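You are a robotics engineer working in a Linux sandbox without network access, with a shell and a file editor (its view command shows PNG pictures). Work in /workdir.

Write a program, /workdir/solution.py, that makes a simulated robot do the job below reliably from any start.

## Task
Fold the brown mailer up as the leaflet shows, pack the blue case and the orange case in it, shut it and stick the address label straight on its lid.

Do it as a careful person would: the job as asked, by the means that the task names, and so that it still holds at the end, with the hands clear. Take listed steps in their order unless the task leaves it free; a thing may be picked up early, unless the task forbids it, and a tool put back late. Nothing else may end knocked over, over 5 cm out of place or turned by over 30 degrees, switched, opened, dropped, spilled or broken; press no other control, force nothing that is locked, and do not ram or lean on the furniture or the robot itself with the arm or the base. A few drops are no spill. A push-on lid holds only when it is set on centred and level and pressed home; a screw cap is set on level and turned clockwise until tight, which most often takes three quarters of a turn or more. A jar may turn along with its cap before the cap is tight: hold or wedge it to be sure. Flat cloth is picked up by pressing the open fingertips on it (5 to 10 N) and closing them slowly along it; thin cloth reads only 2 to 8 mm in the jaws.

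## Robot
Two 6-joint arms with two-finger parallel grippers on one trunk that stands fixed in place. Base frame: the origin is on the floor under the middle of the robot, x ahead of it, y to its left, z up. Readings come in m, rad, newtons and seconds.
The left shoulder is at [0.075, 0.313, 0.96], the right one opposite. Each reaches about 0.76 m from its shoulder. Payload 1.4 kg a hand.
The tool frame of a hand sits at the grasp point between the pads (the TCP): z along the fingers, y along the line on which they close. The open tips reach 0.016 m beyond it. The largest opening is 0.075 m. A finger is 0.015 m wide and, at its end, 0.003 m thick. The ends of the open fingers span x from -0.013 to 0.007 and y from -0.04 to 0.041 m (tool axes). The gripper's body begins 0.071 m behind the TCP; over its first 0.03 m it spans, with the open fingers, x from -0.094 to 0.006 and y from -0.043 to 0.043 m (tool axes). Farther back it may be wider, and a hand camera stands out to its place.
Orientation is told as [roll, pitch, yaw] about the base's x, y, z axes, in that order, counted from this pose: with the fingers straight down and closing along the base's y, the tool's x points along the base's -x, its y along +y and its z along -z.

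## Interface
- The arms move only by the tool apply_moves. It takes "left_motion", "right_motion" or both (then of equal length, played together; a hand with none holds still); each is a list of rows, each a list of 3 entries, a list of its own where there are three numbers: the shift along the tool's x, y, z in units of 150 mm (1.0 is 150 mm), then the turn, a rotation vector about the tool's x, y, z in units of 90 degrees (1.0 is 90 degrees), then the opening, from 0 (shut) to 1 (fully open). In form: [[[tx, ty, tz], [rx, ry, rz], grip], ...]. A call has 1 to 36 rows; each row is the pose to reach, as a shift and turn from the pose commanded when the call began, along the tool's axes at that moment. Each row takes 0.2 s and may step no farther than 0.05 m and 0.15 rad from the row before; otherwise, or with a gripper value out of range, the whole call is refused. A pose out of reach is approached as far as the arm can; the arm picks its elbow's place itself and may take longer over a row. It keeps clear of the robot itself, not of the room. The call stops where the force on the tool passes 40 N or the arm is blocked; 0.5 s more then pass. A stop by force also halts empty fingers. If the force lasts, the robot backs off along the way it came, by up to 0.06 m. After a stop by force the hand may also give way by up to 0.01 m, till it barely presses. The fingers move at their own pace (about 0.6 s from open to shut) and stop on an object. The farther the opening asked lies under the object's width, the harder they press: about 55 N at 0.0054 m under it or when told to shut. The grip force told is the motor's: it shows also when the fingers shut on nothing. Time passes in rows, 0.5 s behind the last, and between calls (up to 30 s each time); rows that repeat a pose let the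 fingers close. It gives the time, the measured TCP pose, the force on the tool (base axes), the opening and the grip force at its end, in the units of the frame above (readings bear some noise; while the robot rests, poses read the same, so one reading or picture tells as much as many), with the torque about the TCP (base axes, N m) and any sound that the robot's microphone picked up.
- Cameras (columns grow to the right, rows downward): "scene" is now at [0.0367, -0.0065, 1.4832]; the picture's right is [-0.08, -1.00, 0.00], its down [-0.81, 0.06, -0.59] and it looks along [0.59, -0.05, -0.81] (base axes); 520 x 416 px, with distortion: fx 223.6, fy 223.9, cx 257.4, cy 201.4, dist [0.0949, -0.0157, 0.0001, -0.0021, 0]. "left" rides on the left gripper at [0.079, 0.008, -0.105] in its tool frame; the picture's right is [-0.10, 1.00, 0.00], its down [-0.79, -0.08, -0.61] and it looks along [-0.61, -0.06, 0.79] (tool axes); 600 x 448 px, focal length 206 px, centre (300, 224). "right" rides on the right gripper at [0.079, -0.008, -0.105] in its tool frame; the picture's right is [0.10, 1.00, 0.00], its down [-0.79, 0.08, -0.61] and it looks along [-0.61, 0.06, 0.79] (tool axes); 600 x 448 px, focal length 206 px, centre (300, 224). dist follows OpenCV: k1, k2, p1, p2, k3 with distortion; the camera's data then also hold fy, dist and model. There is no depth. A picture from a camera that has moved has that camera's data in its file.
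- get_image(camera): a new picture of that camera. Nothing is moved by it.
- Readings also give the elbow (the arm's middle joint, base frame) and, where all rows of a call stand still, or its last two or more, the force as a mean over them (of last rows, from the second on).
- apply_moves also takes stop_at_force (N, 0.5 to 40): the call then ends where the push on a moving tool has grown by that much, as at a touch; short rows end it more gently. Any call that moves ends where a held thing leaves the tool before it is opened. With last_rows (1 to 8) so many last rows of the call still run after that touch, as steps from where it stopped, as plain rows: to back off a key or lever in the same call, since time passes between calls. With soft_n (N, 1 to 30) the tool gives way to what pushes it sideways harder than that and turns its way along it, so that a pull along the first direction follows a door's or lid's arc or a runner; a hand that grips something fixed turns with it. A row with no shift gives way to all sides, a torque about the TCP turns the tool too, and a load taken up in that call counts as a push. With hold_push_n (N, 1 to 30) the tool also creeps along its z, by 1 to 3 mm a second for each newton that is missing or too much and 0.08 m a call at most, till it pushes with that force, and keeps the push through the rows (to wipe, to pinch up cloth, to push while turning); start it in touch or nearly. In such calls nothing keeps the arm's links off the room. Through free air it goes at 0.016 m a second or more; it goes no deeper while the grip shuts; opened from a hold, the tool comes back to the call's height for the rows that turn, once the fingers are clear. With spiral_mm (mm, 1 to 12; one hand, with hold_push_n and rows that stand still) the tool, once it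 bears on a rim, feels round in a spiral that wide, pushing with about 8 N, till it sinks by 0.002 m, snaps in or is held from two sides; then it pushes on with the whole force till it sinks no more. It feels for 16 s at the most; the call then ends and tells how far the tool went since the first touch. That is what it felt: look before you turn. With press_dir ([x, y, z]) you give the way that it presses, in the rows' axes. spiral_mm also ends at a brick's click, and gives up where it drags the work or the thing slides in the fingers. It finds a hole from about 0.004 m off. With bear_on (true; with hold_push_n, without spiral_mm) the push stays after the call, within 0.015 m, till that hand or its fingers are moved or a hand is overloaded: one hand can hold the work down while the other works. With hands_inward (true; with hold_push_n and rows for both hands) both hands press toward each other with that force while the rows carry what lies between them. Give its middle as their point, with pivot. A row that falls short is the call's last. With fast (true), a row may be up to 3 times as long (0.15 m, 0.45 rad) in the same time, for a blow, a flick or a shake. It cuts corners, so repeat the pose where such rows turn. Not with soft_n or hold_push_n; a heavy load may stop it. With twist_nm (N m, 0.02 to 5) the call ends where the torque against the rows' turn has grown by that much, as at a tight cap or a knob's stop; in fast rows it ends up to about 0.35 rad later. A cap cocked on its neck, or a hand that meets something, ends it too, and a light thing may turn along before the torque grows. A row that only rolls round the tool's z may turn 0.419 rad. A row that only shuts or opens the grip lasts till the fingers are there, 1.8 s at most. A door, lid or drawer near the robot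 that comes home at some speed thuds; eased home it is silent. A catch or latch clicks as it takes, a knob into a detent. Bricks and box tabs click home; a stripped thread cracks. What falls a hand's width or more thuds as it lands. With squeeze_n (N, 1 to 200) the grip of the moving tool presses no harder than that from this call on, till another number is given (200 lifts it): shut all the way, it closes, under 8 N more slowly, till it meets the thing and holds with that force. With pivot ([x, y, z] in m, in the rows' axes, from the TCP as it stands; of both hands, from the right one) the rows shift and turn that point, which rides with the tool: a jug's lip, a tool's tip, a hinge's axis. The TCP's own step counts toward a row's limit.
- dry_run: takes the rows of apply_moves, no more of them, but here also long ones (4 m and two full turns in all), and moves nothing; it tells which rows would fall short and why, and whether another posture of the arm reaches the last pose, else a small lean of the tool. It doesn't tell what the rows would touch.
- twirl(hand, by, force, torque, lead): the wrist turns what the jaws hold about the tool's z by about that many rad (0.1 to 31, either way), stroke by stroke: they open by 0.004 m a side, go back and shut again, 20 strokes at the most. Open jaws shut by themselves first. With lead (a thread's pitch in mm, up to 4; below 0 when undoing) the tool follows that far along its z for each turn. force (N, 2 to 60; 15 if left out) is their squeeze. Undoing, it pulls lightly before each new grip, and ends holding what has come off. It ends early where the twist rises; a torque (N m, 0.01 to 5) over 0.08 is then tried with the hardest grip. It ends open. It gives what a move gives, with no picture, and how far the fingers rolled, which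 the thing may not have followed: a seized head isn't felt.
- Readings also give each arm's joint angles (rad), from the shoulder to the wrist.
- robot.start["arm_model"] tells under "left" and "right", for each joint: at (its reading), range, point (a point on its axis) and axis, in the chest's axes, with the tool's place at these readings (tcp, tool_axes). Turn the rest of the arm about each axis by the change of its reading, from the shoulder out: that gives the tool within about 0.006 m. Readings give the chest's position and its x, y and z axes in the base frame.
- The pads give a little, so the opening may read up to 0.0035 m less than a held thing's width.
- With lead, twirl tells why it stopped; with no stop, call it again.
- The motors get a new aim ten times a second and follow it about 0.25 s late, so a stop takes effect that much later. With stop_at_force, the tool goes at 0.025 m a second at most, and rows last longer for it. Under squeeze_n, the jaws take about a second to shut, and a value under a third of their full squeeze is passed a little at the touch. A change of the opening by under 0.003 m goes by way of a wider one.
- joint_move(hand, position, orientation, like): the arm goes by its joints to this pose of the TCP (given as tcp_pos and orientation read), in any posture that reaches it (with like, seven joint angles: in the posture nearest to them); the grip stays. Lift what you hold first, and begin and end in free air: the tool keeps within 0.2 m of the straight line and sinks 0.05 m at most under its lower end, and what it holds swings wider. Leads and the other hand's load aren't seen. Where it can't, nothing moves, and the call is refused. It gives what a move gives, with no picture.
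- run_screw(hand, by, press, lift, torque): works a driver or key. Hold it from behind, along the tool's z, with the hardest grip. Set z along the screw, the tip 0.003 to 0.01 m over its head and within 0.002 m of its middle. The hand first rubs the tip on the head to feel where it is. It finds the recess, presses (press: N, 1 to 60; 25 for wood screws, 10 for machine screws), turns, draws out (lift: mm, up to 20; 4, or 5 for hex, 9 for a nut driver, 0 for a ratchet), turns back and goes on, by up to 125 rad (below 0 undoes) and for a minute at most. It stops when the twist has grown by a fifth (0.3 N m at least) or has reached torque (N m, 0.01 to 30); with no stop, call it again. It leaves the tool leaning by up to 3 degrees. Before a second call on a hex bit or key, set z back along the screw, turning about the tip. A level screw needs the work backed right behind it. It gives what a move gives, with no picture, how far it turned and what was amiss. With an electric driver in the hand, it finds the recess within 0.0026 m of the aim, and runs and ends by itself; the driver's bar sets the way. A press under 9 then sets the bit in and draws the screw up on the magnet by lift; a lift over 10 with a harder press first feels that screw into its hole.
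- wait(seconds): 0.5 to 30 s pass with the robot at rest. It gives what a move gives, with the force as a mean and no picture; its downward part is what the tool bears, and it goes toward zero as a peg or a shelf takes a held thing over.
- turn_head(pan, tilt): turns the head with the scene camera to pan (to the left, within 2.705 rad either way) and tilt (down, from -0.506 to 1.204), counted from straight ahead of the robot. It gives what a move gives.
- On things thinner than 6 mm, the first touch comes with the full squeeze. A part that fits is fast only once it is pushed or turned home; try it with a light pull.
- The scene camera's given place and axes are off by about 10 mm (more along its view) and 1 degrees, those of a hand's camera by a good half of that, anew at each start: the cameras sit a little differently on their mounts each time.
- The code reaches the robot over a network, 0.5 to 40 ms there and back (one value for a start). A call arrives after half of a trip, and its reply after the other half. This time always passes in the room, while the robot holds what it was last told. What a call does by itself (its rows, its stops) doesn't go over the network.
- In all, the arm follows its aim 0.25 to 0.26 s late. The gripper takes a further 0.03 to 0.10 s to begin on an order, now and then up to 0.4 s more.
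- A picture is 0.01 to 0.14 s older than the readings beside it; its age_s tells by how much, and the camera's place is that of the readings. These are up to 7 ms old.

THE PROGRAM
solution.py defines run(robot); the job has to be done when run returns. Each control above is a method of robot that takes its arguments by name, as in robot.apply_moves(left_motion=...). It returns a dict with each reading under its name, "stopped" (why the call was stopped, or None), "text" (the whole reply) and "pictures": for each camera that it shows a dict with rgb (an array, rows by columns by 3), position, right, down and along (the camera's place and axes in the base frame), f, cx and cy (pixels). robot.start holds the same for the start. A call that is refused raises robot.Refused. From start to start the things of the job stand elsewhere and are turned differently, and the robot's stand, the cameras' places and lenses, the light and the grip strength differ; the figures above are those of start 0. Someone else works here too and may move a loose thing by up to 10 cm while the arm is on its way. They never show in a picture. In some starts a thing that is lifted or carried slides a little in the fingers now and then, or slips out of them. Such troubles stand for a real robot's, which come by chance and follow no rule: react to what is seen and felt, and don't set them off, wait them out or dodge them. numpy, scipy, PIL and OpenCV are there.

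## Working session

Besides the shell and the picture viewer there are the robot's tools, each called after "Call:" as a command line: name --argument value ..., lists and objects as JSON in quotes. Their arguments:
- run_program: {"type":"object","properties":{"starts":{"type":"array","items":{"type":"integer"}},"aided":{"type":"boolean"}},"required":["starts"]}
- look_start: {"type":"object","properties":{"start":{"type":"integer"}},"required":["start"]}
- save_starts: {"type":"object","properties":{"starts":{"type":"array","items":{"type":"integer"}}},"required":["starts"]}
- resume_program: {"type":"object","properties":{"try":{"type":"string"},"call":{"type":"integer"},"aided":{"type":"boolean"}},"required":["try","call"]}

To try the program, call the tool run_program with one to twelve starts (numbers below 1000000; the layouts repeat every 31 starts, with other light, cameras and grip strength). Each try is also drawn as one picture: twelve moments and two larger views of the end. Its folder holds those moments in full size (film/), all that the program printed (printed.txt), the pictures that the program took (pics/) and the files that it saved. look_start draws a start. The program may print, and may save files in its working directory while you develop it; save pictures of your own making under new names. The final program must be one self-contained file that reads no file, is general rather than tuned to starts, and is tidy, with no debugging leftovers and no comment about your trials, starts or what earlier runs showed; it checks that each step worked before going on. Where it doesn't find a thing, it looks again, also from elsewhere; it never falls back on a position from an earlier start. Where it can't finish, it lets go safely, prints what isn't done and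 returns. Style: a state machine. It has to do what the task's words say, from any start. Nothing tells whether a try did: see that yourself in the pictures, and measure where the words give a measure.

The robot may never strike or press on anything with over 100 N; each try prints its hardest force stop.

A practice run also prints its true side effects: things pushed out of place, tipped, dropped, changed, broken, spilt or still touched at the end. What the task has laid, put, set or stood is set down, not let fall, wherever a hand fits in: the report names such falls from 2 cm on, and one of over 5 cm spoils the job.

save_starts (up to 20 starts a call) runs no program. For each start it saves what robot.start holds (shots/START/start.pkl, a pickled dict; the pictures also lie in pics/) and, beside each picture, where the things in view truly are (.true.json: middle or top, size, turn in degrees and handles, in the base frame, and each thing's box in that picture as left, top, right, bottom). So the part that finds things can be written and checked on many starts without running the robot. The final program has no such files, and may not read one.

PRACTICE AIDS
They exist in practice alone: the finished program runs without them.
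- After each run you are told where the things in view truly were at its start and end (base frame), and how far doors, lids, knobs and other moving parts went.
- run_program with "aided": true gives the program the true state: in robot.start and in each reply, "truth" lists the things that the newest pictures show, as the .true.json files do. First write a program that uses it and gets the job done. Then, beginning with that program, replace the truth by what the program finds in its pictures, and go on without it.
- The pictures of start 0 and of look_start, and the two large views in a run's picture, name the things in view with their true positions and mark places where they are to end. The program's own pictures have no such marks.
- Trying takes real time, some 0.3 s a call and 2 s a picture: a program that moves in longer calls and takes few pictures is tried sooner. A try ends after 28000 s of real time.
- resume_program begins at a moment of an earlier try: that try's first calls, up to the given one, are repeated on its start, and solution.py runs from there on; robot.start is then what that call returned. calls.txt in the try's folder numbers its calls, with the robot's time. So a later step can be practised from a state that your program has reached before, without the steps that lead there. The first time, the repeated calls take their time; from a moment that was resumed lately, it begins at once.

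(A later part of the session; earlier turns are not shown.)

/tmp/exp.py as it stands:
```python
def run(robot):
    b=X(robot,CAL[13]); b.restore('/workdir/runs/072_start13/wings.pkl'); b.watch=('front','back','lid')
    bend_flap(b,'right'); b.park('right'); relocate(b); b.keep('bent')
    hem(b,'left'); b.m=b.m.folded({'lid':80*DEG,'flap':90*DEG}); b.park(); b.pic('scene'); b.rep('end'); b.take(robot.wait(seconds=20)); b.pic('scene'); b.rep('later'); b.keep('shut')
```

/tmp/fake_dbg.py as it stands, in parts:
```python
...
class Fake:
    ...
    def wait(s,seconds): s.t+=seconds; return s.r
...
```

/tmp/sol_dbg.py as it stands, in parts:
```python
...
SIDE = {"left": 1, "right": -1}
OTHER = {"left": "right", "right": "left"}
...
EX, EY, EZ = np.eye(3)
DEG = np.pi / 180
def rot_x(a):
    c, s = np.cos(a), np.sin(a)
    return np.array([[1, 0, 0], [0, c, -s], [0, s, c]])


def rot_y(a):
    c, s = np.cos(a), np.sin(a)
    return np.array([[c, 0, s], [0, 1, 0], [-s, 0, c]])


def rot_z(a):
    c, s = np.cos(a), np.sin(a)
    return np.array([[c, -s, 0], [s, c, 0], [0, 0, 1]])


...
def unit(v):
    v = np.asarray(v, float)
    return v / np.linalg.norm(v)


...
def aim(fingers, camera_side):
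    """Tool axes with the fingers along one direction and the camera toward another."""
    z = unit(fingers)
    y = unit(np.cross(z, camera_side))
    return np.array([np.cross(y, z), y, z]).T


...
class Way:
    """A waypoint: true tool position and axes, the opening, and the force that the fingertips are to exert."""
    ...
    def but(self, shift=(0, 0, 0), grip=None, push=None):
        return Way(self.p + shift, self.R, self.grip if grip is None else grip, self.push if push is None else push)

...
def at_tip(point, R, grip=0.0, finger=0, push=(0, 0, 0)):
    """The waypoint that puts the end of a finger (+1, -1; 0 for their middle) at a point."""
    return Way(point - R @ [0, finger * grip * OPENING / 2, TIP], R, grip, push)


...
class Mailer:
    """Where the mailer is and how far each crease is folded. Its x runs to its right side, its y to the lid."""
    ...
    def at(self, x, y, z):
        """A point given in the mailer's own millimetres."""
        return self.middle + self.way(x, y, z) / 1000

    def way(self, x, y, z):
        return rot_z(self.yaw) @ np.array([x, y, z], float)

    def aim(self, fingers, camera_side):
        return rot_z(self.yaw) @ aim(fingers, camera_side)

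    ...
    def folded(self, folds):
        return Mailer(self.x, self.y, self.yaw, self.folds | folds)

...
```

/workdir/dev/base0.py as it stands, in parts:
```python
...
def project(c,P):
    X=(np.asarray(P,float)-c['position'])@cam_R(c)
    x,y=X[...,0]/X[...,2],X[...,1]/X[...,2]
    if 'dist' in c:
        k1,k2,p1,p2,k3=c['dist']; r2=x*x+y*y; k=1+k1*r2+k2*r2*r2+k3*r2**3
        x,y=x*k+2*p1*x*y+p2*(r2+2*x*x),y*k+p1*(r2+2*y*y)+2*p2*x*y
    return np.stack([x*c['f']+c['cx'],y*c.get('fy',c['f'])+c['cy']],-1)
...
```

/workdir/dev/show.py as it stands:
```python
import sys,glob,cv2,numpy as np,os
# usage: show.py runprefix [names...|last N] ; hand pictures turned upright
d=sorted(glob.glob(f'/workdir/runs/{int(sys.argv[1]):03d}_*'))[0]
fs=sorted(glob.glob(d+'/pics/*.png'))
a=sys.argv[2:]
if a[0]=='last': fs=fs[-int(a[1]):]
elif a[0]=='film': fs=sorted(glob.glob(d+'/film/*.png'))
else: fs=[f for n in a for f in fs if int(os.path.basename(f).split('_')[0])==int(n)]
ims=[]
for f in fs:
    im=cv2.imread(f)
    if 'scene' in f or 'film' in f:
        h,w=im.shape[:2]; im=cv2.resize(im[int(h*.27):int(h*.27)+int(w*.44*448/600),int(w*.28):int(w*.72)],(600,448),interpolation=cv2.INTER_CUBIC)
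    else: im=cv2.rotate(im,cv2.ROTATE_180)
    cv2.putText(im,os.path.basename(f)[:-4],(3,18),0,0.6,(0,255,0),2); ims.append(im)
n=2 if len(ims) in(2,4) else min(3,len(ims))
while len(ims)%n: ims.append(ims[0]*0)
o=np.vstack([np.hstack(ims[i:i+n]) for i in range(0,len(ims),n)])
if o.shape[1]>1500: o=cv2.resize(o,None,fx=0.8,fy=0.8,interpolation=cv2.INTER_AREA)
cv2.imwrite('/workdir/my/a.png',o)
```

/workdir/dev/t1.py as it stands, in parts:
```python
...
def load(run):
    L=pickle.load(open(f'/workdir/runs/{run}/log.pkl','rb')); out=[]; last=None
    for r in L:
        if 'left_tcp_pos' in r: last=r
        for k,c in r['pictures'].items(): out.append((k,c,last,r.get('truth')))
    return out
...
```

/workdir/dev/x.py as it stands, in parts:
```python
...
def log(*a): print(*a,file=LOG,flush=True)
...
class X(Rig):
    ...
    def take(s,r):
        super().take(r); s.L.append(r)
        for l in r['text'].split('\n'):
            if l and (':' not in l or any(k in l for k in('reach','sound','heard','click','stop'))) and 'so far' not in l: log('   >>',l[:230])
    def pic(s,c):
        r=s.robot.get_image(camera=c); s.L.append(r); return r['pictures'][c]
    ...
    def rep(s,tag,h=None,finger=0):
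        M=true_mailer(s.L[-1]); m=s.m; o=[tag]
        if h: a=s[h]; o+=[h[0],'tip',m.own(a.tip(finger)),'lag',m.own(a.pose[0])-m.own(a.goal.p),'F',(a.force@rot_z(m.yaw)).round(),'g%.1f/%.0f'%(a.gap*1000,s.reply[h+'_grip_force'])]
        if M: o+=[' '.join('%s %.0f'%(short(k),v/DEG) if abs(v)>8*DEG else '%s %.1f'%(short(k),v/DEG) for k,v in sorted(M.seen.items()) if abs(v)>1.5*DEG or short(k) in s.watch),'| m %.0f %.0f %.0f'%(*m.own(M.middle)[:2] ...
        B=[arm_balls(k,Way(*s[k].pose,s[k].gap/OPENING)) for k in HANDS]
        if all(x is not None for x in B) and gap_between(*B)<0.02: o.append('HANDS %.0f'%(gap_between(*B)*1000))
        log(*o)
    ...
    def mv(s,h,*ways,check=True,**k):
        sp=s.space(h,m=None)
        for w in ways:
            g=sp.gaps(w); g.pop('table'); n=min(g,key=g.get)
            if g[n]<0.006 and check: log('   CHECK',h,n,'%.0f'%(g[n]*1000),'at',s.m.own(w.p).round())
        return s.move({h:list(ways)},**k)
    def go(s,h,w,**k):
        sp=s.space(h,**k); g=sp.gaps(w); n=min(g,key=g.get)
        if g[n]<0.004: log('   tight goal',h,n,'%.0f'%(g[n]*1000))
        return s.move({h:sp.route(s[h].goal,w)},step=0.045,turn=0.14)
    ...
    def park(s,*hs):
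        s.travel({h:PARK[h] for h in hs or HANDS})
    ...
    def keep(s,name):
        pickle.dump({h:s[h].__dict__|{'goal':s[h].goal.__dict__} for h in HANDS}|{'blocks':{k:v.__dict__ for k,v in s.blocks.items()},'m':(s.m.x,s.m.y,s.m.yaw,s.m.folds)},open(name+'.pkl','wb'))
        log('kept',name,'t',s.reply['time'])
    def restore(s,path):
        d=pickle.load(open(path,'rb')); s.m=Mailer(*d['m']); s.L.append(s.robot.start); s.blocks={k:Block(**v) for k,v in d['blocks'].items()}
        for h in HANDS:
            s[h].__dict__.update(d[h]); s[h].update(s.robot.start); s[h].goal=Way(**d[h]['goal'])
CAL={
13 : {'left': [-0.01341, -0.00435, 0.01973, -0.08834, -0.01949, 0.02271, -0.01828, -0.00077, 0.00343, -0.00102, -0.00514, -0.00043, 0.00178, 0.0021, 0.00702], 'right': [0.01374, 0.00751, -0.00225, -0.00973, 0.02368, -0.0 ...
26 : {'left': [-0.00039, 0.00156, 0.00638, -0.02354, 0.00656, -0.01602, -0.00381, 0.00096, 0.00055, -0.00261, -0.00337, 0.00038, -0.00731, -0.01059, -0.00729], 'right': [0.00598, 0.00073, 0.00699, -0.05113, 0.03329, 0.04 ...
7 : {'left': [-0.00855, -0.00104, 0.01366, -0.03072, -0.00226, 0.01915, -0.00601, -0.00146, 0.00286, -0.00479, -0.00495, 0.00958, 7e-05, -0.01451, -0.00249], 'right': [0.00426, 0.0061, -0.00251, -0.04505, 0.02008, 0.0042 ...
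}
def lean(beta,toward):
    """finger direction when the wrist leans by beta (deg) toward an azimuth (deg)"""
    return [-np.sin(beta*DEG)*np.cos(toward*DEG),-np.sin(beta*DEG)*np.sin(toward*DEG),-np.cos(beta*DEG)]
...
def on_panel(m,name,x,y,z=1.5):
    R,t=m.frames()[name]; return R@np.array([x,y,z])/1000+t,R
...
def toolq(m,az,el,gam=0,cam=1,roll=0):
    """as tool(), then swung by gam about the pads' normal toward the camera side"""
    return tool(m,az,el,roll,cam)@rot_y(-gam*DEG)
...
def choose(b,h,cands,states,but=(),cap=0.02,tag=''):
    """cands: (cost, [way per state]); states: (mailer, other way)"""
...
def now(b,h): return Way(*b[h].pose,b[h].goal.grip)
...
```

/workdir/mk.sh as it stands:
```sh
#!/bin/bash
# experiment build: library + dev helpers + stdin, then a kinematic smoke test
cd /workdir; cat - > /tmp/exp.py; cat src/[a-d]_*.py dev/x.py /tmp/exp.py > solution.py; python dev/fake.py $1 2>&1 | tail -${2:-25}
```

```bash
cd /workdir; grep -n " 553" runs/073_start13/calls.txt; cat >> dev/x.py <<'EOF'
def lid_press(m,h,back,lid,x=45,r=75,gam=40,F=0,off=0,beta=0):
    s=-SIDE[h]; M=m.folded({'back':back*DEG,'lid':lid*DEG}); p,Q=on_panel(M,'lid',s*x,104.7+r,-off)
    return at_tip(p,rot_z(m.yaw)@rot_x(beta*DEG)@rot_y(s*gam*DEG)@aim([0,0,-1],[s,0,0]),0,push=Q[:,2]*F)
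EOF
./mk.sh <<'EOF'
def run(robot):
    b=X(robot,CAL[13]); b.restore('/workdir/runs/073_start13/tucked.pkl'); b.watch=('front','back','lid','flap'); m=b.m=b.m.folded({'lid':84*DEG,'flap':86*DEG}); h='right'
    W=lambda *a,**k:lid_press(m,h,83,*a,**k)
    b.go(h,W(84,off=25)); b.mv(h,W(84,off=4),W(84,F=3),step=0.008); b.rep('on',h)
    w=b['left'].goal.but(push=[0,0,0]); b.mv('left',w.but(m.way(0,-.012,.006),grip=.9),w.but(m.way(-.02,-.015,.06),grip=.9),step=0.01); b.rep('left off',h); b.park('left'); b.pic('scene'); b.keep('one')
    for a,F in((90,3),(95,4),(97,6),(97,10),(97,16)): b.mv(h,W(a,F=F),step=0.008,rest=1); b.pic('scene'); b.rep('lid %d %d'%(a,F),h)
    b.keep('pressed')
    b.mv(h,W(97,F=2),W(97),W(97,off=10),W(97,off=60),step=0.008); b.pic('scene'); b.rep('free',h); b.take(robot.wait(seconds=20)); b.pic('scene'); b.rep('later'); b.keep('shut')
EOF
```

```text
301:301 553.5 s apply_moves
302:302 553.5 s get_image
fake time 0
Traceback (most recent call last):
  File "/workdir/dev/fake.py", line 28, in <module>
    try: g['run'](f)
         ~~~~~~~~^^^
  File "/workdir/solution.py", line 1006, in run
    b=X(robot,CAL[13]); b.restore('/workdir/runs/073_start13/tucked.pkl'); b.watch=('front','back','lid','flap'); m=b.m=b.m.folded({'lid':84*DEG,'flap':86*DEG}); h='right'
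                        ~~~~~~~~~^^^^^^^^^^^^^^^^^^^^^^^^^^^^^^^^^^^^^^^^
  File "/workdir/solution.py", line 531, in restore
    s[h].__dict__.update(d[h]); s[h].update(s.robot.start); s[h].goal=Way(**d[h]['goal'])
                                                                      ~~~^^^^^^^^^^^^^^^^
TypeError: Way.__init__() got an unexpected keyword argument 'f'
```

```bash
cd /workdir; sed -i "s/s\[h\].goal=Way(\*\*d\[h\]\['goal'\])/s[h].goal=Way(**{k:v for k,v in d[h]['goal'].items() if k!='f'})/" dev/x.py; cp /tmp/exp.py /tmp/e6.py; ./mk.sh < /tmp/e6.py
```

```text
   CHECK right other arm 6 at [ 55. -16.  91.]
   CHECK right other arm 4 at [ 55. -17.  87.]
fake time 40
```

Call:
resume_program --try "runs/073_start13" --call 301 --aided true

```text
start 13: the program ran to its end; ended at 595 s after 19 calls; force stops 0; side effects: none; picture: runs/074_start13/film.png
truly, at the start (base frame, m): brown mailer middle [0.431, -0.007, 0.741], turned -88.0 degrees; blue case middle [0.578, 0.268, 0.748], turned 11.0 degrees; brown mailer inside top [0.435, -0.006, 0.743], turned -88.0 degrees; orange case middle [0.593, 0.175, 0.748], turned 90.0 degrees; address label middle [0.512, -0.339, 0.815], turned -79.0 degrees; brown mailer right front ear middle [0.359, -0.11, 0.741], turned to -0.0 degrees (shut 90.0, open 0.0); brown mailer right outer wall middle [0.434, -0.118, 0.741], turned to -0.0 degrees (shut 90.0, open 0.0); brown mailer front wall middle [0.354, -0.009, 0.741], turned to 0.0 degrees (shut 90.0, open 0.0); brown mailer right wall top middle [0.435, -0.148, 0.741], turned to -0.0 degrees (shut 90.0, open 0.0); brown mailer left front ear middle [0.352, 0.092, 0.741], turned to -0.0 degrees (shut 90.0, open 0.0); brown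 mailer right inner wall middle [0.436, -0.178, 0.741], turned to -0.0 degrees (shut 90.0, open 0.0); brown mailer left inner wall middle [0.426, 0.165, 0.741], turned to -0.0 degrees (shut 90.0, open 0.0); brown mailer left wall top middle [0.427, 0.135, 0.741], turned to -0.0 degrees (shut 90.0, open 0.0); brown mailer left outer wall middle [0.428, 0.104, 0.741], turned to -0.0 degrees (shut 90.0, open 0.0); brown mailer right back ear middle [0.51, -0.106, 0.741], turned to 0.0 degrees (shut 90.0, open 0.0); brown mailer back wall middle [0.508, -0.004, 0.741], turned to -0.0 degrees (shut 90.0, open 0.0)
truly, at the end (base frame, m): brown mailer middle [0.389, 0.078, 0.741], turned -89.0 degrees; blue case middle [0.385, 0.11, 0.751], turned 91.0 degrees; brown mailer inside top [0.393, 0.078, 0.743], turned -89.0 degrees; orange case middle [0.386, 0.05, 0.751], turned 91.0 degrees; brown mailer right wall top middle [0.39, -0.002, 0.797], turned to 83.1 degrees (shut 90.0, open 0.0); brown mailer right lid wing middle [0.397, 0.009, 0.781], turned to 98.2 degrees (shut 90.0, open 0.0); brown mailer lid middle [0.398, 0.078, 0.801], turned to 91.6 degrees (shut 90.0, open 0.0); brown mailer right inner wall middle [0.39, 0.002, 0.771], turned to 96.1 degrees (shut 90.0, open 0.0); brown mailer right outer wall middle [0.39, -0.006, 0.769], turned to 89.4 degrees (shut 90.0, open 0.0); brown mailer right front ear middle [0.358, -0.002, 0.77], turned to 89.5 degrees (shut 90.0, open 0.0); brown mailer right back ear middle [0.422, -0.002, 0.77], turned to 89.3 degrees (shut 90.0, open 0.0); brown mailer tuck flap middle [0.346, 0.077, 0.782], turned to 83.3 degrees (shut 90.0, open 0.0); brown mailer front wall middle [0.336, 0.077, 0.768], turned to 81.6 degrees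 (shut 90.0, open 0.0); brown mailer back wall middle [0.442, 0.079, 0.769], turned to 82.5 degrees (shut 90.0, open 0.0); brown mailer left lid wing middle [0.395, 0.147, 0.781], turned to 99.1 degrees (shut 90.0, open 0.0); brown mailer left wall top middle [0.388, 0.158, 0.797], turned to 79.9 degrees (shut 90.0, open 0.0)
truly, parts that move: brown mailer right front ear turns from 90 (shut) to 0 (open) degrees: -0 at the start, -0 to 89.5 on the way, 89.5 at the end; brown mailer right outer wall turns from 90 (shut) to 0 (open) degrees: -0 at the start, -0 to 89.4 on the way, 89.4 at the end; brown mailer front wall turns from 90 (shut) to 0 (open) degrees: 0 at the start, 0 to 81.7 on the way, 81.6 at the end; brown mailer right wall top turns from 90 (shut) to 0 (open) degrees: -0 at the start, -0 to 83.2 on the way, 83.1 at the end; brown mailer left front ear turns from 90 (shut) to 0 (open) degrees: -0 at the start, -0 to 89.4 on the way, 89.3 at the end; brown mailer right inner wall turns from 90 (shut) to 0 (open) degrees: -0 at the start, -0 to 96.1 on the way, 96.1 at the end; brown mailer left inner wall turns from 90 (shut) to 0 (open) degrees: -0 at the start, -0 to 99.2 on the way, 99.2 at the end; brown mailer left wall top turns from 90 (shut) to 0 (open) degrees: -0 at the start, -0 to 79.9 on the way, 79.9 at the end
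```

```bash
cd /workdir; ./l | sed -E 's/ (l|r)(be|fe|i|o|t) [0-9]+//g'; python dev/show.py 74 last 4
```

```text
   tight goal right other arm 2
   CHECK right other arm -6 at [ 55. -16.  91.]
   CHECK right other arm -7 at [ 55. -17.  87.]
on r tip [ 46.3 -18.8  77.1] lag [ 1.3 -2.1  2.4] F [3. 0. 5.] g0.0/40 flap 86 front 82 lw 99 lid 87 rw 98 | m 0 2 -1  HANDS 7
   CHECK left other arm -6 at [-21. -40.  85.]
left off r tip [ 43.9 -19.   77.8] lag [-1.  -2.3  3. ] F [1. 1. 3.] g0.0/40 back 82 flap 86 front 82 lw 99 lid 84 rw 98 | m -4 -11 1 
kept one t 565.1
lid 90 3 r tip [ 44.5 -20.9  62.3] lag [-0.6 -2.7 -4.7] F [-1.  1.  2.] g0.0/40 back 83 flap 80 front 82 lw 99 lid 98 rw 98 | m -4 -11 1 
lid 95 4 r tip [ 45.1 -20.8  58.8] lag [ 0.1 -2.  -1.7] F [0. 0. 6.] g0.0/40 back 83 flap 78 front 82 lw 99 lid 100 rw 98 | m -4 -11 1 
lid 97 6 r tip [ 45.3 -20.4  58.1] lag [ 0.3 -1.5  0.2] F [ 1. -2.  9.] g0.0/40 back 83 flap 78 front 82 lw 99 lid 100 rw 98 | m -4 -11 1 
lid 97 10 r tip [ 46.9 -19.9  57. ] lag [ 1.8 -1.1 -0.8] F [ 0. -1. 12.] g0.0/40 back 83 flap 78 front 82 lw 99 lid 100 rw 98 | m -4 -11 1 
lid 97 16 r tip [ 48.2 -21.5  55.2] lag [ 3.  -2.6 -2.5] F [ 2.  0. 18.] g0.0/40 back 82 flap 78 front 82 lw 99 lid 100 rw 98 | m -4 -11 1 
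kept pressed t 570.6
free r tip [ 44.1 -20.5 118.4] lag [-0.9 -1.6  0.5] F [-1.  0. -1.] g0.0/40 back 82 flap 83 front 82 lw 99 lid 92 rw 98 | m -4 -11 1 
later back 82 flap 83 front 82 lw 99 lid 92 rw 98 | m -4 -11 1 
kept shut t 595.0
320 595.1 s get_image
```

View /workdir/runs/074_start13/film.png

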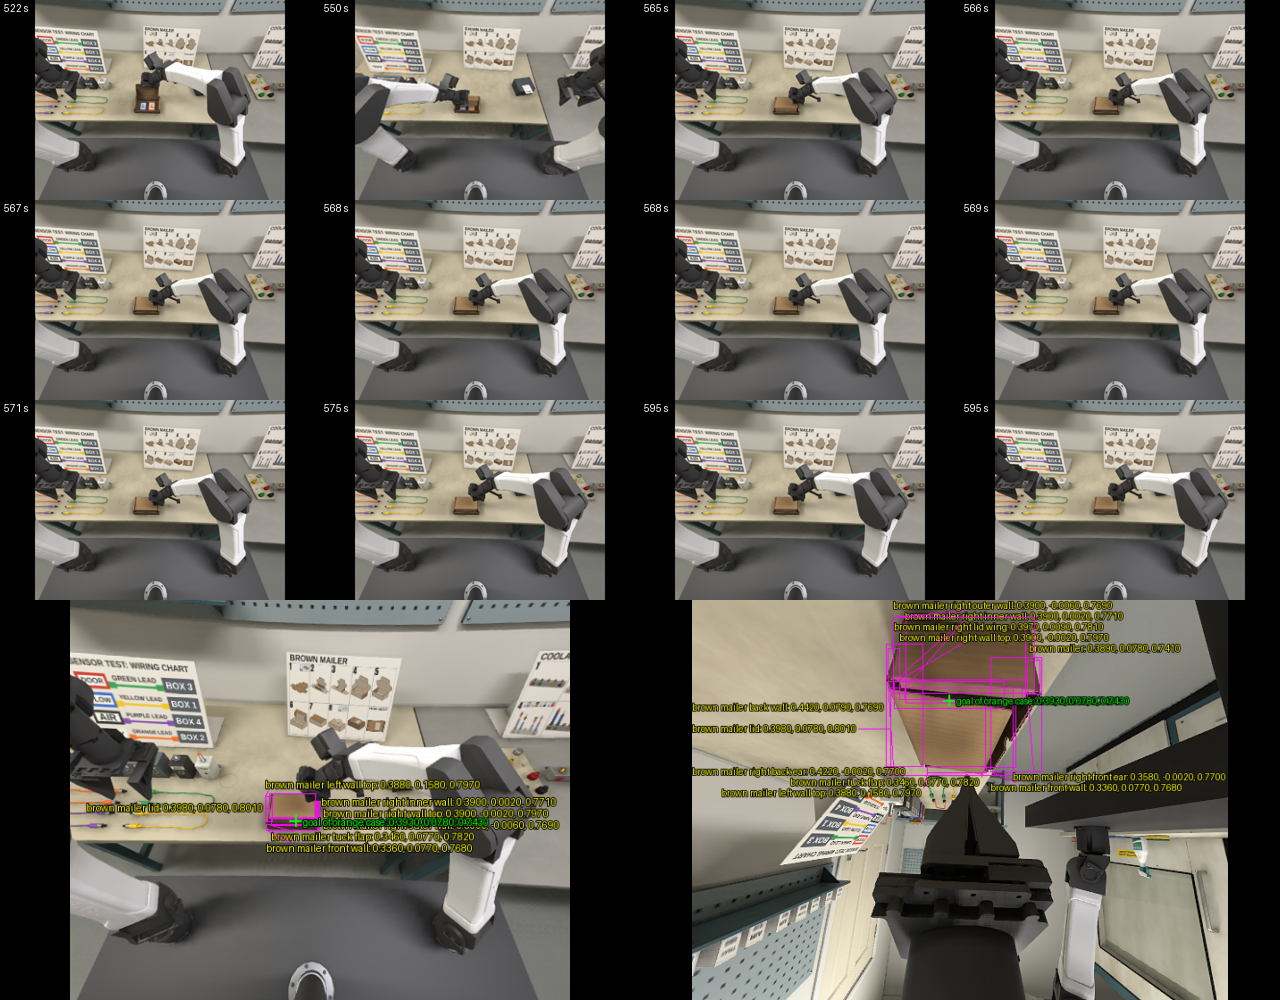

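```bash
cd /workdir; python - <<'EOF'
import json,glob
for s in (13,0,5):
    t=json.load(open(glob.glob(f'shots/{s}/pics/*scene.true.json')[0]))
    for x in (t if isinstance(t,list) else t['things']):
        if 'mailer' not in x['name'] or x['name'] in('brown mailer lid',): print(s,x)
EOF
./mk.sh <<'EOF'
def run(robot):
    b=X(robot,CAL[13]); b.restore('/workdir/runs/074_start13/shut.pkl'); b.watch=('front','back','lid','flap'); m=b.m=b.m.folded({'lid':92*DEG,'flap':83*DEG}); h='right'
    L=Mailer(0.512,-0.339,-79*DEG)
    for p,R in ((L.at(0,-40,150),toolq(L,-90,90,0,1)),(L.at(0,-90,120),L.aim([0,.7,-.7],[0,-1,0])),(L.at(-10,-60,75),toolq(L,-90,25,0,1)),(L.at(-10,-60,75),toolq(L,-90,25,0,-1))):
        try: b.go(h,at_tip(p,R,1)); b.pic(h)
        except Trouble as e: log(e)
    b.park(); b.pic('scene'); log([t for t in b.L[-1]['truth'] if 'mailer' not in t['name']]); b.keep('parked')
EOF
```

```text
13 {'name': 'blue case', 'centre': [0.578, 0.268, 0.748], 'size': [0.044, 0.078, 0.017], 'yaw': 11.0, 'tilt': 0, 'foot_top_z': [0.74, 0.757]}
13 {'name': 'orange case', 'centre': [0.593, 0.175, 0.748], 'size': [0.044, 0.078, 0.017], 'yaw': 90.0, 'tilt': 0, 'foot_top_z': [0.74, 0.757], 'box': [198, 165, 202, 185]}
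13 {'name': 'address label', 'centre': [0.512, -0.339, 0.815], 'size': [0.05, 0.07, 0.0], 'yaw': -79.0, 'tilt': 0, 'foot_top_z': [0.815, 0.816], 'box': [330, 166, 353, 184]}
0 {'name': 'blue case', 'centre': [0.493, 0.319, 0.748], 'size': [0.044, 0.078, 0.017], 'yaw': 154.0, 'tilt': 0, 'foot_top_z': [0.74, 0.757], 'box': [158, 217, 183, 235]}
0 {'name': 'orange case', 'centre': [0.668, 0.281, 0.748], 'size': [0.044, 0.078, 0.017], 'yaw': -102.0, 'tilt': 0, 'foot_top_z': [0.74, 0.757], 'box': [177, 182, 194, 199]}
0 {'name': 'address label', 'centre': [0.542, -0.262, 0.815], 'size': [0.05, 0.07, 0.0], 'yaw': -116.0, 'tilt': 0, 'foot_top_z': [0.815, 0.816]}
0 {'name': 'yellow lead', 'centre': [0.413, 0.512, 0.743], 'corners': [[0.39, 0.613, 0.747], [0.4, 0.425, 0.742], [0.432, 0.427, 0.742], [0.436, 0.613, 0.747]], 'top_z': 0.747, 'box': [75, 242, 139, 259]}
0 {'name': 'yellow plug', 'centre': [0.39, 0.638, 0.747], 'size': [0.015, 0.015, 0.054], 'yaw': 5.0, 'tilt': 90, 'foot_top_z': [0.74, 0.755], 'box': [56, 256, 75, 261]}
5 {'name': 'blue case', 'centre': [0.442, 0.272, 0.748], 'size': [0.044, 0.078, 0.017], 'yaw': -165.0, 'tilt': 0, 'foot_top_z': [0.74, 0.757], 'box': [158, 202, 181, 220]}
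5 {'name': 'orange case', 'centre': [0.355, 0.271, 0.748], 'size': [0.044, 0.078, 0.017], 'yaw': 4.0, 'tilt': 0, 'foot_top_z': [0.74, 0.757], 'box': [154, 224, 180, 241]}
5 {'name': 'address label', 'centre': [0.5, -0.318, 0.815], 'size': [0.05, 0.07, 0.0], 'yaw': -70.0, 'tilt': 0, 'foot_top_z': [0.815, 0.816], 'box': [312, 164, 333, 181]}
5 {'name': 'brown mailer lid', 'centre': [0.338, -0.051, 0.741], 'moves': 'turns', 'axis': [-0.18, 0.98, 0.0], 'pivot': [0.385, -0.042, 0.741], 'now': -0.0, 'shut_open': [90.0, 0.0], 'box': [236, 211, 281, 245]}
fake time 28
```

Call:
resume_program --try "runs/074_start13" --call 320 --aided true

```text
start 13: the program ran to its end; ended at 623 s after 12 calls; force stops 0; side effects: none; picture: runs/075_start13/film.png
truly, at the start (base frame, m): brown mailer middle [0.431, -0.007, 0.741], turned -88.0 degrees; blue case middle [0.578, 0.268, 0.748], turned 11.0 degrees; brown mailer inside top [0.435, -0.006, 0.743], turned -88.0 degrees; orange case middle [0.593, 0.175, 0.748], turned 90.0 degrees; address label middle [0.512, -0.339, 0.815], turned -79.0 degrees; brown mailer right front ear middle [0.359, -0.11, 0.741], turned to -0.0 degrees (shut 90.0, open 0.0); brown mailer right outer wall middle [0.434, -0.118, 0.741], turned to -0.0 degrees (shut 90.0, open 0.0); brown mailer front wall middle [0.354, -0.009, 0.741], turned to 0.0 degrees (shut 90.0, open 0.0); brown mailer right wall top middle [0.435, -0.148, 0.741], turned to -0.0 degrees (shut 90.0, open 0.0); brown mailer left front ear middle [0.352, 0.092, 0.741], turned to -0.0 degrees (shut 90.0, open 0.0); brown mailer right inner wall middle [0.436, -0.178, 0.741], turned to -0.0 degrees (shut 90.0, open 0.0); brown mailer left inner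 wall middle [0.426, 0.165, 0.741], turned to -0.0 degrees (shut 90.0, open 0.0); brown mailer left wall top middle [0.427, 0.135, 0.741], turned to -0.0 degrees (shut 90.0, open 0.0); brown mailer left outer wall middle [0.428, 0.104, 0.741], turned to -0.0 degrees (shut 90.0, open 0.0); brown mailer right back ear middle [0.51, -0.106, 0.741], turned to 0.0 degrees (shut 90.0, open 0.0); brown mailer back wall middle [0.508, -0.004, 0.741], turned to -0.0 degrees (shut 90.0, open 0.0)
truly, at the end (base frame, m): brown mailer middle [0.389, 0.078, 0.741], turned -89.0 degrees; blue case middle [0.385, 0.11, 0.751], turned 91.0 degrees; orange case middle [0.386, 0.05, 0.751], turned 91.0 degrees; address label middle [0.512, -0.339, 0.815], turned -79.0 degrees; yellow lead middle [0.363, 0.462, 0.743]; green lead middle [0.445, 0.462, 0.743]; yellow plug middle [0.34, 0.588, 0.748], turned 4.0 degrees; yellow plug middle [0.386, 0.588, 0.748], turned 175.0 degrees; green plug middle [0.424, 0.588, 0.747], turned 179.0 degrees; brown mailer left wall top middle [0.388, 0.158, 0.797], turned to 79.9 degrees (shut 90.0, open 0.0); green plug middle [0.47, 0.588, 0.747], turned 11.0 degrees; brown mailer left front ear middle [0.356, 0.158, 0.77], turned to 89.4 degrees (shut 90.0, open 0.0); label feeder middle [0.559, -0.33, 0.777], turned -79.0 degrees; brown mailer left outer wall middle [0.388, 0.162, 0.769], turned to 89.5 degrees (shut 90.0, open 0.0); brown mailer left inner wall middle [0.388, 0.154, 0.771], turned to 99.3 degrees (shut 90.0, open 0.0); brown mailer left lid wing middle [0.395, 0.147, 0.781], turned to 99.1 degrees (shut 90.0, open 0.0)
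truly, parts that move: brown mailer right front ear turns from 90 (shut) to 0 (open) degrees: -0 at the start, -0 to 89.5 on the way, 89.5 at the end; brown mailer right outer wall turns from 90 (shut) to 0 (open) degrees: -0 at the start, -0 to 89.4 on the way, 89.4 at the end; brown mailer front wall turns from 90 (shut) to 0 (open) degrees: 0 at the start, 0 to 81.7 on the way, 81.6 at the end; brown mailer right wall top turns from 90 (shut) to 0 (open) degrees: -0 at the start, -0 to 83.2 on the way, 83.1 at the end; brown mailer left front ear turns from 90 (shut) to 0 (open) degrees: -0 at the start, -0 to 89.4 on the way, 89.4 at the end; brown mailer right inner wall turns from 90 (shut) to 0 (open) degrees: -0 at the start, -0 to 96.1 on the way, 96.1 at the end; brown mailer left inner wall turns from 90 (shut) to 0 (open) degrees: -0 at the start, -0 to 99.3 on the way, 99.3 at the end; brown mailer left wall top turns from 90 (shut) to 0 (open) degrees: -0 at the start, -0 to 79.9 on the way, 79.9 at the end
```

```bash
cd /workdir; ./l | cut -c1-200; python dev/show.py 75 last 5
```

```text
[{'name': 'blue case', 'centre': [0.385, 0.11, 0.751], 'size': [0.044, 0.078, 0.017], 'yaw': 91.0, 'tilt': 0, 'foot_top_z': [0.743, 0.76]}, {'name': 'orange case', 'centre': [0.386, 0.05, 0.751], 'siz
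kept parked t 623.3
332 623.3 s get_image
```

View /workdir/my/a.png

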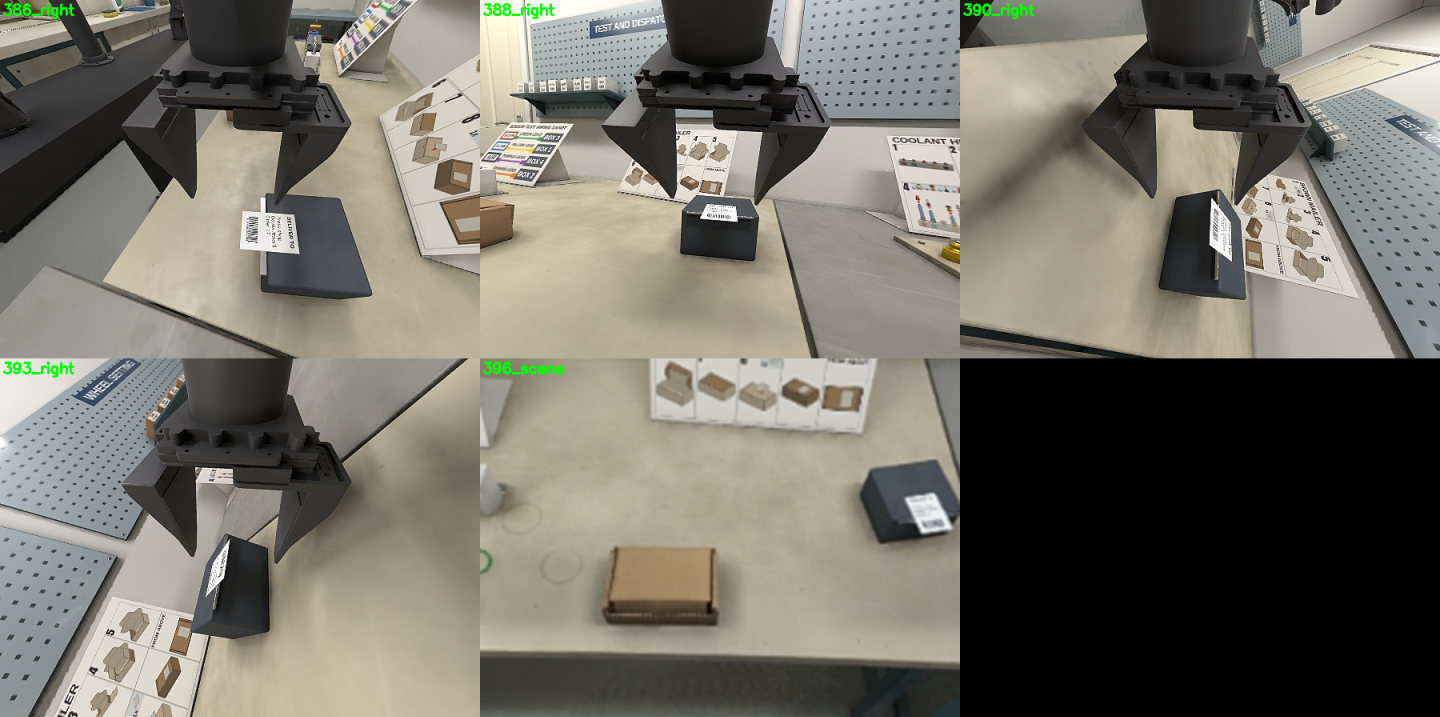

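```bash
cd /workdir; cat >> dev/x.py <<'EOF'
def view_way(h,eye,target,up=EZ):
    """tool pose that puts a hand camera at eye, with target in the free part of its picture"""
    d=unit(np.array(target)-eye); R=aim(d,up)@rot_y(15*DEG); return Way(np.array(eye)-R@[0.079,0,-0.105],R,1)
def say_label(b,tag):
    for t in b.L[-1]['truth']:
        if 'label' in t['name']: log('   ',tag,{k:v for k,v in t.items() if k not in('box',)})
EOF
./mk.sh <<'EOF'
def run(robot):
    b=X(robot,CAL[13]); b.restore('/workdir/runs/075_start13/parked.pkl'); b.watch=('front','back','lid','flap'); m=b.m; h='right'
    L=Mailer(0.512,-0.339,-79*DEG); R=toolq(L,-90,25,0,1); W=lambda y,z,g,el=25,**k:at_tip(L.at(0,y,z),toolq(L,-90,el,0,1),g,**k)
    b.go('left',view_way('left',[.45,-.08,.93],L.at(0,-30,75)))
    def snap(t): b.pic('left'); say_label(b,t); b.pic(h); b.rep(t,h)
    b.go(h,W(-60,88,.5)); b.mv(h,W(-24,76,.5),step=0.01,check=False); snap('around')
    b.mv(h,W(-24,76,0),rest=2,squeeze_n=20,check=False); snap('pinched'); b.keep('pinched')
    b.mv(h,W(-24,88,0),W(-20,100,0),step=0.005,check=False); snap('up')
    b.mv(h,W(-14,120,0),W(-10,150,0),step=0.005,check=False); snap('off'); b.keep('off')
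    b.mv(h,W(-60,150,0,0),step=0.01); snap('level')
EOF
```

```text
   tight goal left joints -365
fake time 0
Traceback (most recent call last):
  File "/workdir/dev/fake.py", line 28, in <module>
    try: g['run'](f)
         ~~~~~~~~^^^
  File "/workdir/solution.py", line 1014, in run
    b.go('left',view_way('left',[.45,-.08,.93],L.at(0,-30,75)))
    ~~~~^^^^^^^^^^^^^^^^^^^^^^^^^^^^^^^^^^^^^^^^^^^^^^^^^^^^^^^
  File "/workdir/solution.py", line 515, in go
    return s.move({h:sp.route(s[h].goal,w)},step=0.045,turn=0.14)
                     ~~~~~~~~^^^^^^^^^^^^^
  File "/workdir/solution.py", line 417, in route
    raise Trouble("a pose is out of the %s arm's reach" % self.hand)
Trouble: a pose is out of the left arm's reach
```

```bash
cd /workdir; cat >> dev/x.py <<'EOF'
def view(b,h,target,az,el,dist,others=()):
    c=[]
    for da in (0,-15,15,-30,30):
      for de in (0,10,20):
        for dd in (0,.04,.08,.14):
          for roll in range(0,360,30):
            for off in (15,0,35):
              d=-np.array([np.cos((el+de)*DEG)*np.cos((az+da)*DEG),np.cos((el+de)*DEG)*np.sin((az+da)*DEG),np.sin((el+de)*DEG)])
              R=aim(d,EZ)@rot_z(roll*DEG)@rot_y(off*DEG); c.append((abs(da)*1e-4+de*2e-4+dd*.03+abs(off-15)*1e-4,[Way(target-d*(dist+dd)-R@[0.079,0,-0.105],R,1)]*max(1,len(others))))
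    w=choose(b,h,c,[(b.m,o) for o in others or [now(b,OTHER[h])]],tag='view')[0]; b.go(h,w)
EOF
sed -i "s/b.go('left',view_way.*/view(b,'left',L.at(0,-30,75),100,25,.22,[W(-24,76,.5),W(-60,150,0,0)])/" /tmp/exp.py; cp /tmp/exp.py /tmp/e6.py; ./mk.sh < /tmp/e6.py
```

```text
   CHECK right joints -255 at [428.  37. 150.]
fake time 22
```

```bash
cd /workdir; sed -i "s/b.mv(h,W(-60,150,0,0),step=0.01); snap('level')/b.take(robot.wait(seconds=5)); snap('later')/" /tmp/e6.py; ./mk.sh < /tmp/e6.py
```

```text
fake time 25
```

Call:
resume_program --try "runs/075_start13" --call 332 --aided true

```text
start 13: the program ran to its end; ended at 651 s after 17 calls; force stops 0; side effects: pp label is still touched; picture: runs/076_start13/film.png
truly, at the start (base frame, m): brown mailer middle [0.431, -0.007, 0.741], turned -88.0 degrees; blue case middle [0.578, 0.268, 0.748], turned 11.0 degrees; brown mailer inside top [0.435, -0.006, 0.743], turned -88.0 degrees; orange case middle [0.593, 0.175, 0.748], turned 90.0 degrees; address label middle [0.512, -0.339, 0.815], turned -79.0 degrees; brown mailer right front ear middle [0.359, -0.11, 0.741], turned to -0.0 degrees (shut 90.0, open 0.0); brown mailer right outer wall middle [0.434, -0.118, 0.741], turned to -0.0 degrees (shut 90.0, open 0.0); brown mailer front wall middle [0.354, -0.009, 0.741], turned to 0.0 degrees (shut 90.0, open 0.0); brown mailer right wall top middle [0.435, -0.148, 0.741], turned to -0.0 degrees (shut 90.0, open 0.0); brown mailer left front ear middle [0.352, 0.092, 0.741], turned to -0.0 degrees (shut 90.0, open 0.0); brown mailer right inner wall middle [0.436, -0.178, 0.741], turned to -0.0 degrees (shut 90.0, open 0.0); brown mailer left inner wall middle [0.426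, 0.165, 0.741], turned to -0.0 degrees (shut 90.0, open 0.0); brown mailer left wall top middle [0.427, 0.135, 0.741], turned to -0.0 degrees (shut 90.0, open 0.0); brown mailer left outer wall middle [0.428, 0.104, 0.741], turned to -0.0 degrees (shut 90.0, open 0.0); brown mailer right back ear middle [0.51, -0.106, 0.741], turned to 0.0 degrees (shut 90.0, open 0.0); brown mailer back wall middle [0.508, -0.004, 0.741], turned to -0.0 degrees (shut 90.0, open 0.0)
truly, at the end (base frame, m): address label middle [0.523, -0.337, 0.879], turned -78.0 degrees; label feeder middle [0.559, -0.33, 0.777], turned -79.0 degrees; brown mailer right wall top middle [0.39, -0.002, 0.797], turned to 83.1 degrees (shut 90.0, open 0.0); brown mailer right outer wall middle [0.39, -0.006, 0.769], turned to 89.4 degrees (shut 90.0, open 0.0); brown mailer right inner wall middle [0.39, 0.002, 0.771], turned to 96.1 degrees (shut 90.0, open 0.0); brown mailer lid middle [0.398, 0.078, 0.801], turned to 91.6 degrees (shut 90.0, open 0.0); brown mailer tuck flap middle [0.346, 0.077, 0.782], turned to 83.3 degrees (shut 90.0, open 0.0); brown mailer front wall middle [0.336, 0.077, 0.768], turned to 81.6 degrees (shut 90.0, open 0.0); green knurled adaptor middle [0.51, -0.725, 0.767], turned -90.0 degrees; mailer leaflet middle [0.862, -0.08, 0.873], turned -94.0 degrees; yellow knurled adaptor middle [0.63, -0.725, 0.767], turned -90.0 degrees
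truly, parts that move: brown mailer right front ear turns from 90 (shut) to 0 (open) degrees: -0 at the start, -0 to 89.5 on the way, 89.5 at the end; brown mailer right outer wall turns from 90 (shut) to 0 (open) degrees: -0 at the start, -0 to 89.4 on the way, 89.4 at the end; brown mailer front wall turns from 90 (shut) to 0 (open) degrees: 0 at the start, 0 to 81.6 on the way, 81.6 at the end; brown mailer right wall top turns from 90 (shut) to 0 (open) degrees: -0 at the start, -0 to 83.1 on the way, 83.1 at the end; brown mailer left front ear turns from 90 (shut) to 0 (open) degrees: -0 at the start, -0 to 89.4 on the way, 89.4 at the end; brown mailer right inner wall turns from 90 (shut) to 0 (open) degrees: -0 at the start, -0 to 96.1 on the way, 96.1 at the end; brown mailer left inner wall turns from 90 (shut) to 0 (open) degrees: -0 at the start, -0 to 99.3 on the way, 99.3 at the end; brown mailer left wall top turns from 90 (shut) to 0 (open) degrees: -0 at the start, -0 to 79.9 on the way, 79.9 at the end
```

```bash
cd /workdir; cat > l <<'EOF'
#!/bin/bash
cat $(ls -d /workdir/runs/*|tail -1)/log.txt | sed -E 's/ (l|r)(be|fe|i|o|t) [0-9]+//g' | cut -c1-240; tail -1 $(ls -d /workdir/runs/*|tail -1)/calls.txt
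EOF
./l; ls runs/076*/pics | grep png
```

```text
chose view left gap 19 (0, 'table') lean 73 az 101 cam -157
    around {'name': 'address label', 'centre': [0.512, -0.339, 0.815], 'size': [0.05, 0.07, 0.0], 'yaw': -79.0, 'tilt': 0, 'foot_top_z': [0.815, 0.816]}
    around {'name': 'label feeder', 'centre': [0.559, -0.33, 0.777], 'size': [0.12, 0.118, 0.075], 'yaw': -79.0, 'tilt': 0, 'foot_top_z': [0.74, 0.815]}
around r tip [417.7  89.   75.3] lag [ 0.1  0.6 -0.7] F [ 1. -1.  1.] g37.5/0
    pinched {'name': 'address label', 'centre': [0.515, -0.339, 0.82], 'size': [0.05, 0.07, 0.0], 'yaw': -78.0, 'tilt': 0, 'foot_top_z': [0.815, 0.825]}
    pinched {'name': 'label feeder', 'centre': [0.559, -0.33, 0.777], 'size': [0.12, 0.118, 0.075], 'yaw': -79.0, 'tilt': 0, 'foot_top_z': [0.74, 0.815]}
pinched r tip [418.4  90.1  81.4] lag [0.7 1.5 5.1] F [-1. -3.  3.] g0.2/27
kept pinched t 640.9
    up {'name': 'address label', 'centre': [0.515, -0.339, 0.83], 'size': [0.05, 0.07, 0.0], 'yaw': -78.0, 'tilt': 25, 'foot_top_z': [0.815, 0.845]}
    up {'name': 'label feeder', 'centre': [0.559, -0.33, 0.777], 'size': [0.12, 0.118, 0.075], 'yaw': -79.0, 'tilt': 0, 'foot_top_z': [0.74, 0.815]}
up r tip [416.7  92.6 101.5] lag [-0.1  0.2  1.4] F [ 0. -0.  0.] g0.1/28
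    off {'name': 'address label', 'centre': [0.523, -0.337, 0.878], 'size': [0.05, 0.07, 0.0], 'yaw': -78.0, 'tilt': 28, 'foot_top_z': [0.862, 0.894]}
    off {'name': 'label feeder', 'centre': [0.559, -0.33, 0.777], 'size': [0.12, 0.118, 0.075], 'yaw': -79.0, 'tilt': 0, 'foot_top_z': [0.74, 0.815]}
off r tip [414.6 102.2 151.4] lag [-0.3 -0.   1.4] F [ 0.  0. -0.] g0.1/28
kept off t 645.6
    later {'name': 'address label', 'centre': [0.523, -0.337, 0.879], 'size': [0.05, 0.07, 0.0], 'yaw': -78.0, 'tilt': 28, 'foot_top_z': [0.862, 0.895]}
    later {'name': 'label feeder', 'centre': [0.559, -0.33, 0.777], 'size': [0.12, 0.118, 0.075], 'yaw': -79.0, 'tilt': 0, 'foot_top_z': [0.74, 0.815]}
later r tip [414.5 102.4 151.7] lag [-0.4  0.2  1.6] F [ 1.  1. -0.] g0.1/28
349 651.2 s get_image
398_scene.png
402_left.png
403_right.png
405_left.png
406_right.png
408_left.png
409_right.png
411_left.png
412_right.png
414_left.png
415_right.png
```

```bash
cd /workdir; cat > dev/crop.py <<'EOF'
import sys,glob,cv2,numpy as np,os,json
# usage: crop.py run x,y,z halfwidth_m picnos...  : upright crops around a point
d=sorted(glob.glob(f'/workdir/runs/{int(sys.argv[1]):03d}_*'))[0]; P=np.array(eval(sys.argv[2])); hw=float(sys.argv[3]); ims=[]
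fs=sorted(glob.glob(d+'/pics/*.png')); a=sys.argv[4:]
fs=fs[-int(a[1]):] if a[0]=='last' else [f for f in fs if a[0] in f] if a[0] in('left','right','scene') else [f for n in a for f in fs if int(os.path.basename(f).split('_')[0])==int(n)]
for f in fs:
    j=json.load(open(f[:-4]+'.json')); im=cv2.imread(f); c=np.array(j['position']); z=(P-c)/np.linalg.norm(P-c); x=np.cross(z,[0,0,1.]); x/=np.linalg.norm(x); y=np.cross(z,x)
    u,v=np.meshgrid(np.linspace(-hw,hw,380),np.linspace(-hw*.75,hw*.75,285)); D=P-c+u[...,None]*x+v[...,None]*y
    a_,b_=D@j['right']/(D@j['along']),D@j['down']/(D@j['along']); k=j.get('dist') or [0,0]; r2=a_*a_+b_*b_; s=1+k[0]*r2+k[1]*r2*r2
    F=j.get('f',j.get('fx')); o=cv2.remap(im,np.float32(j['cx']+F*a_*s),np.float32(j['cy']+F*b_*s),cv2.INTER_CUBIC); cv2.putText(o,os.path.basename(f)[:-4],(3,14),0,0.45,(0,255,0),1); ims.append(o)
n=min(4,len(ims))
while len(ims)%n: ims.append(ims[0]*0)
cv2.imwrite('/workdir/my/a.png',np.vstack([np.hstack(ims[i:i+n]) for i in range(0,len(ims),n)]))
EOF
python dev/crop.py 76 .51,-.339,.85 .08 402 405 408 411 403 406 409 412
```

```text
(no output)
```

View /workdir/my/a.png

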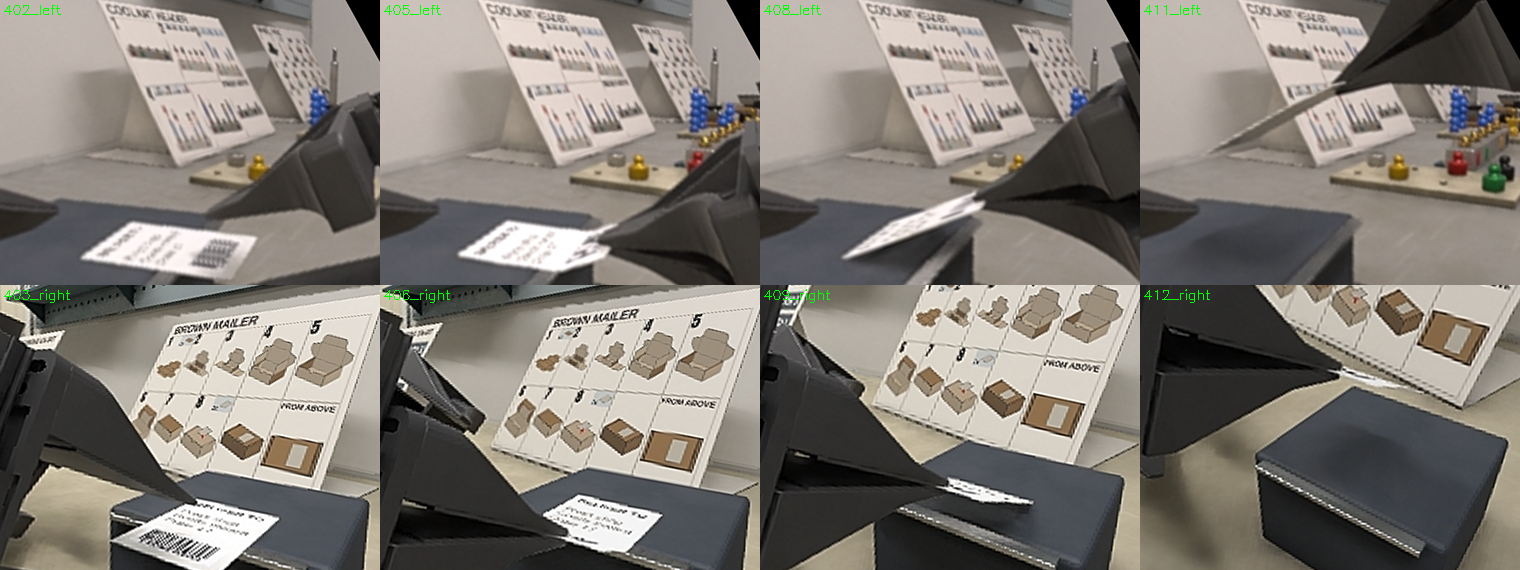

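```bash
cd /workdir; grep " 645" runs/076*/calls.txt; ./mk.sh <<'EOF'
def run(robot):
    b=X(robot,CAL[13]); b.restore('/workdir/runs/076_start13/off.pkl'); b.watch=('front','back','lid','flap'); m=b.m=Mailer(.389,.078,-89*DEG,b.m.folds); h='right'
    b.park('left')
    def W(y,z,g,el=25,F=0,H=0): return at_tip(m.at(18,y,z),toolq(m,-90,el,0,1),g,push=m.way(0,H,-F))
    def snap(t,c=('scene',h)):
        for k in c: b.pic(k)
        say_label(b,t); b.rep(t,h)
    b.mv(h,b[h].goal.but([0,0,.02]),check=False); b.go(h,W(-8,120,0,30)); snap('over')
    b.mv(h,W(-8,95,0,30),W(-9,87,0,30),step=0.006); snap('touch')
    b.mv(h,W(-13,76,0,27),W(-14,67,0,25),W(-14,62,0,25,1),step=0.004,rest=1); snap('laid'); b.keep('laid')
    P=lambda x,y,z,F=0:at_tip(m.at(x,y,z),m.aim(lean(30,160),[-1,0,0]),0,push=[0,0,-F])
    b.go('left',P(18,30,85)); b.mv('left',P(18,30,64),P(18,30,58,2),P(18,30,58,6),step=0.006,rest=1); snap('held'); b.rep('held','left')
    b.mv(h,W(-14,62,.16,25,0).but([0,0,.005]),rest=1,squeeze_n=200); snap('open')
    b.mv(h,W(-35,63,.16,25,0).but([0,0,.005]),W(-60,80,.16),step=0.004); snap('out'); b.park(h)
    b.mv('left',P(18,5,58,6),P(18,-24,58,6),step=0.006); b.mv('left',P(18,-24,58),P(18,-24,110),step=0.01); snap('wiped',('scene','left')); b.keep('wiped'); b.park(); snap('end',('scene',))
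EOF
```

```text
344 645.6 s apply_moves
345 645.6 s get_image
346 645.6 s get_image
   CHECK right trunk 2 at [ 18. -50.  75.]
   CHECK right trunk 3 at [ 18. -75.  87.]
fake time 40
```

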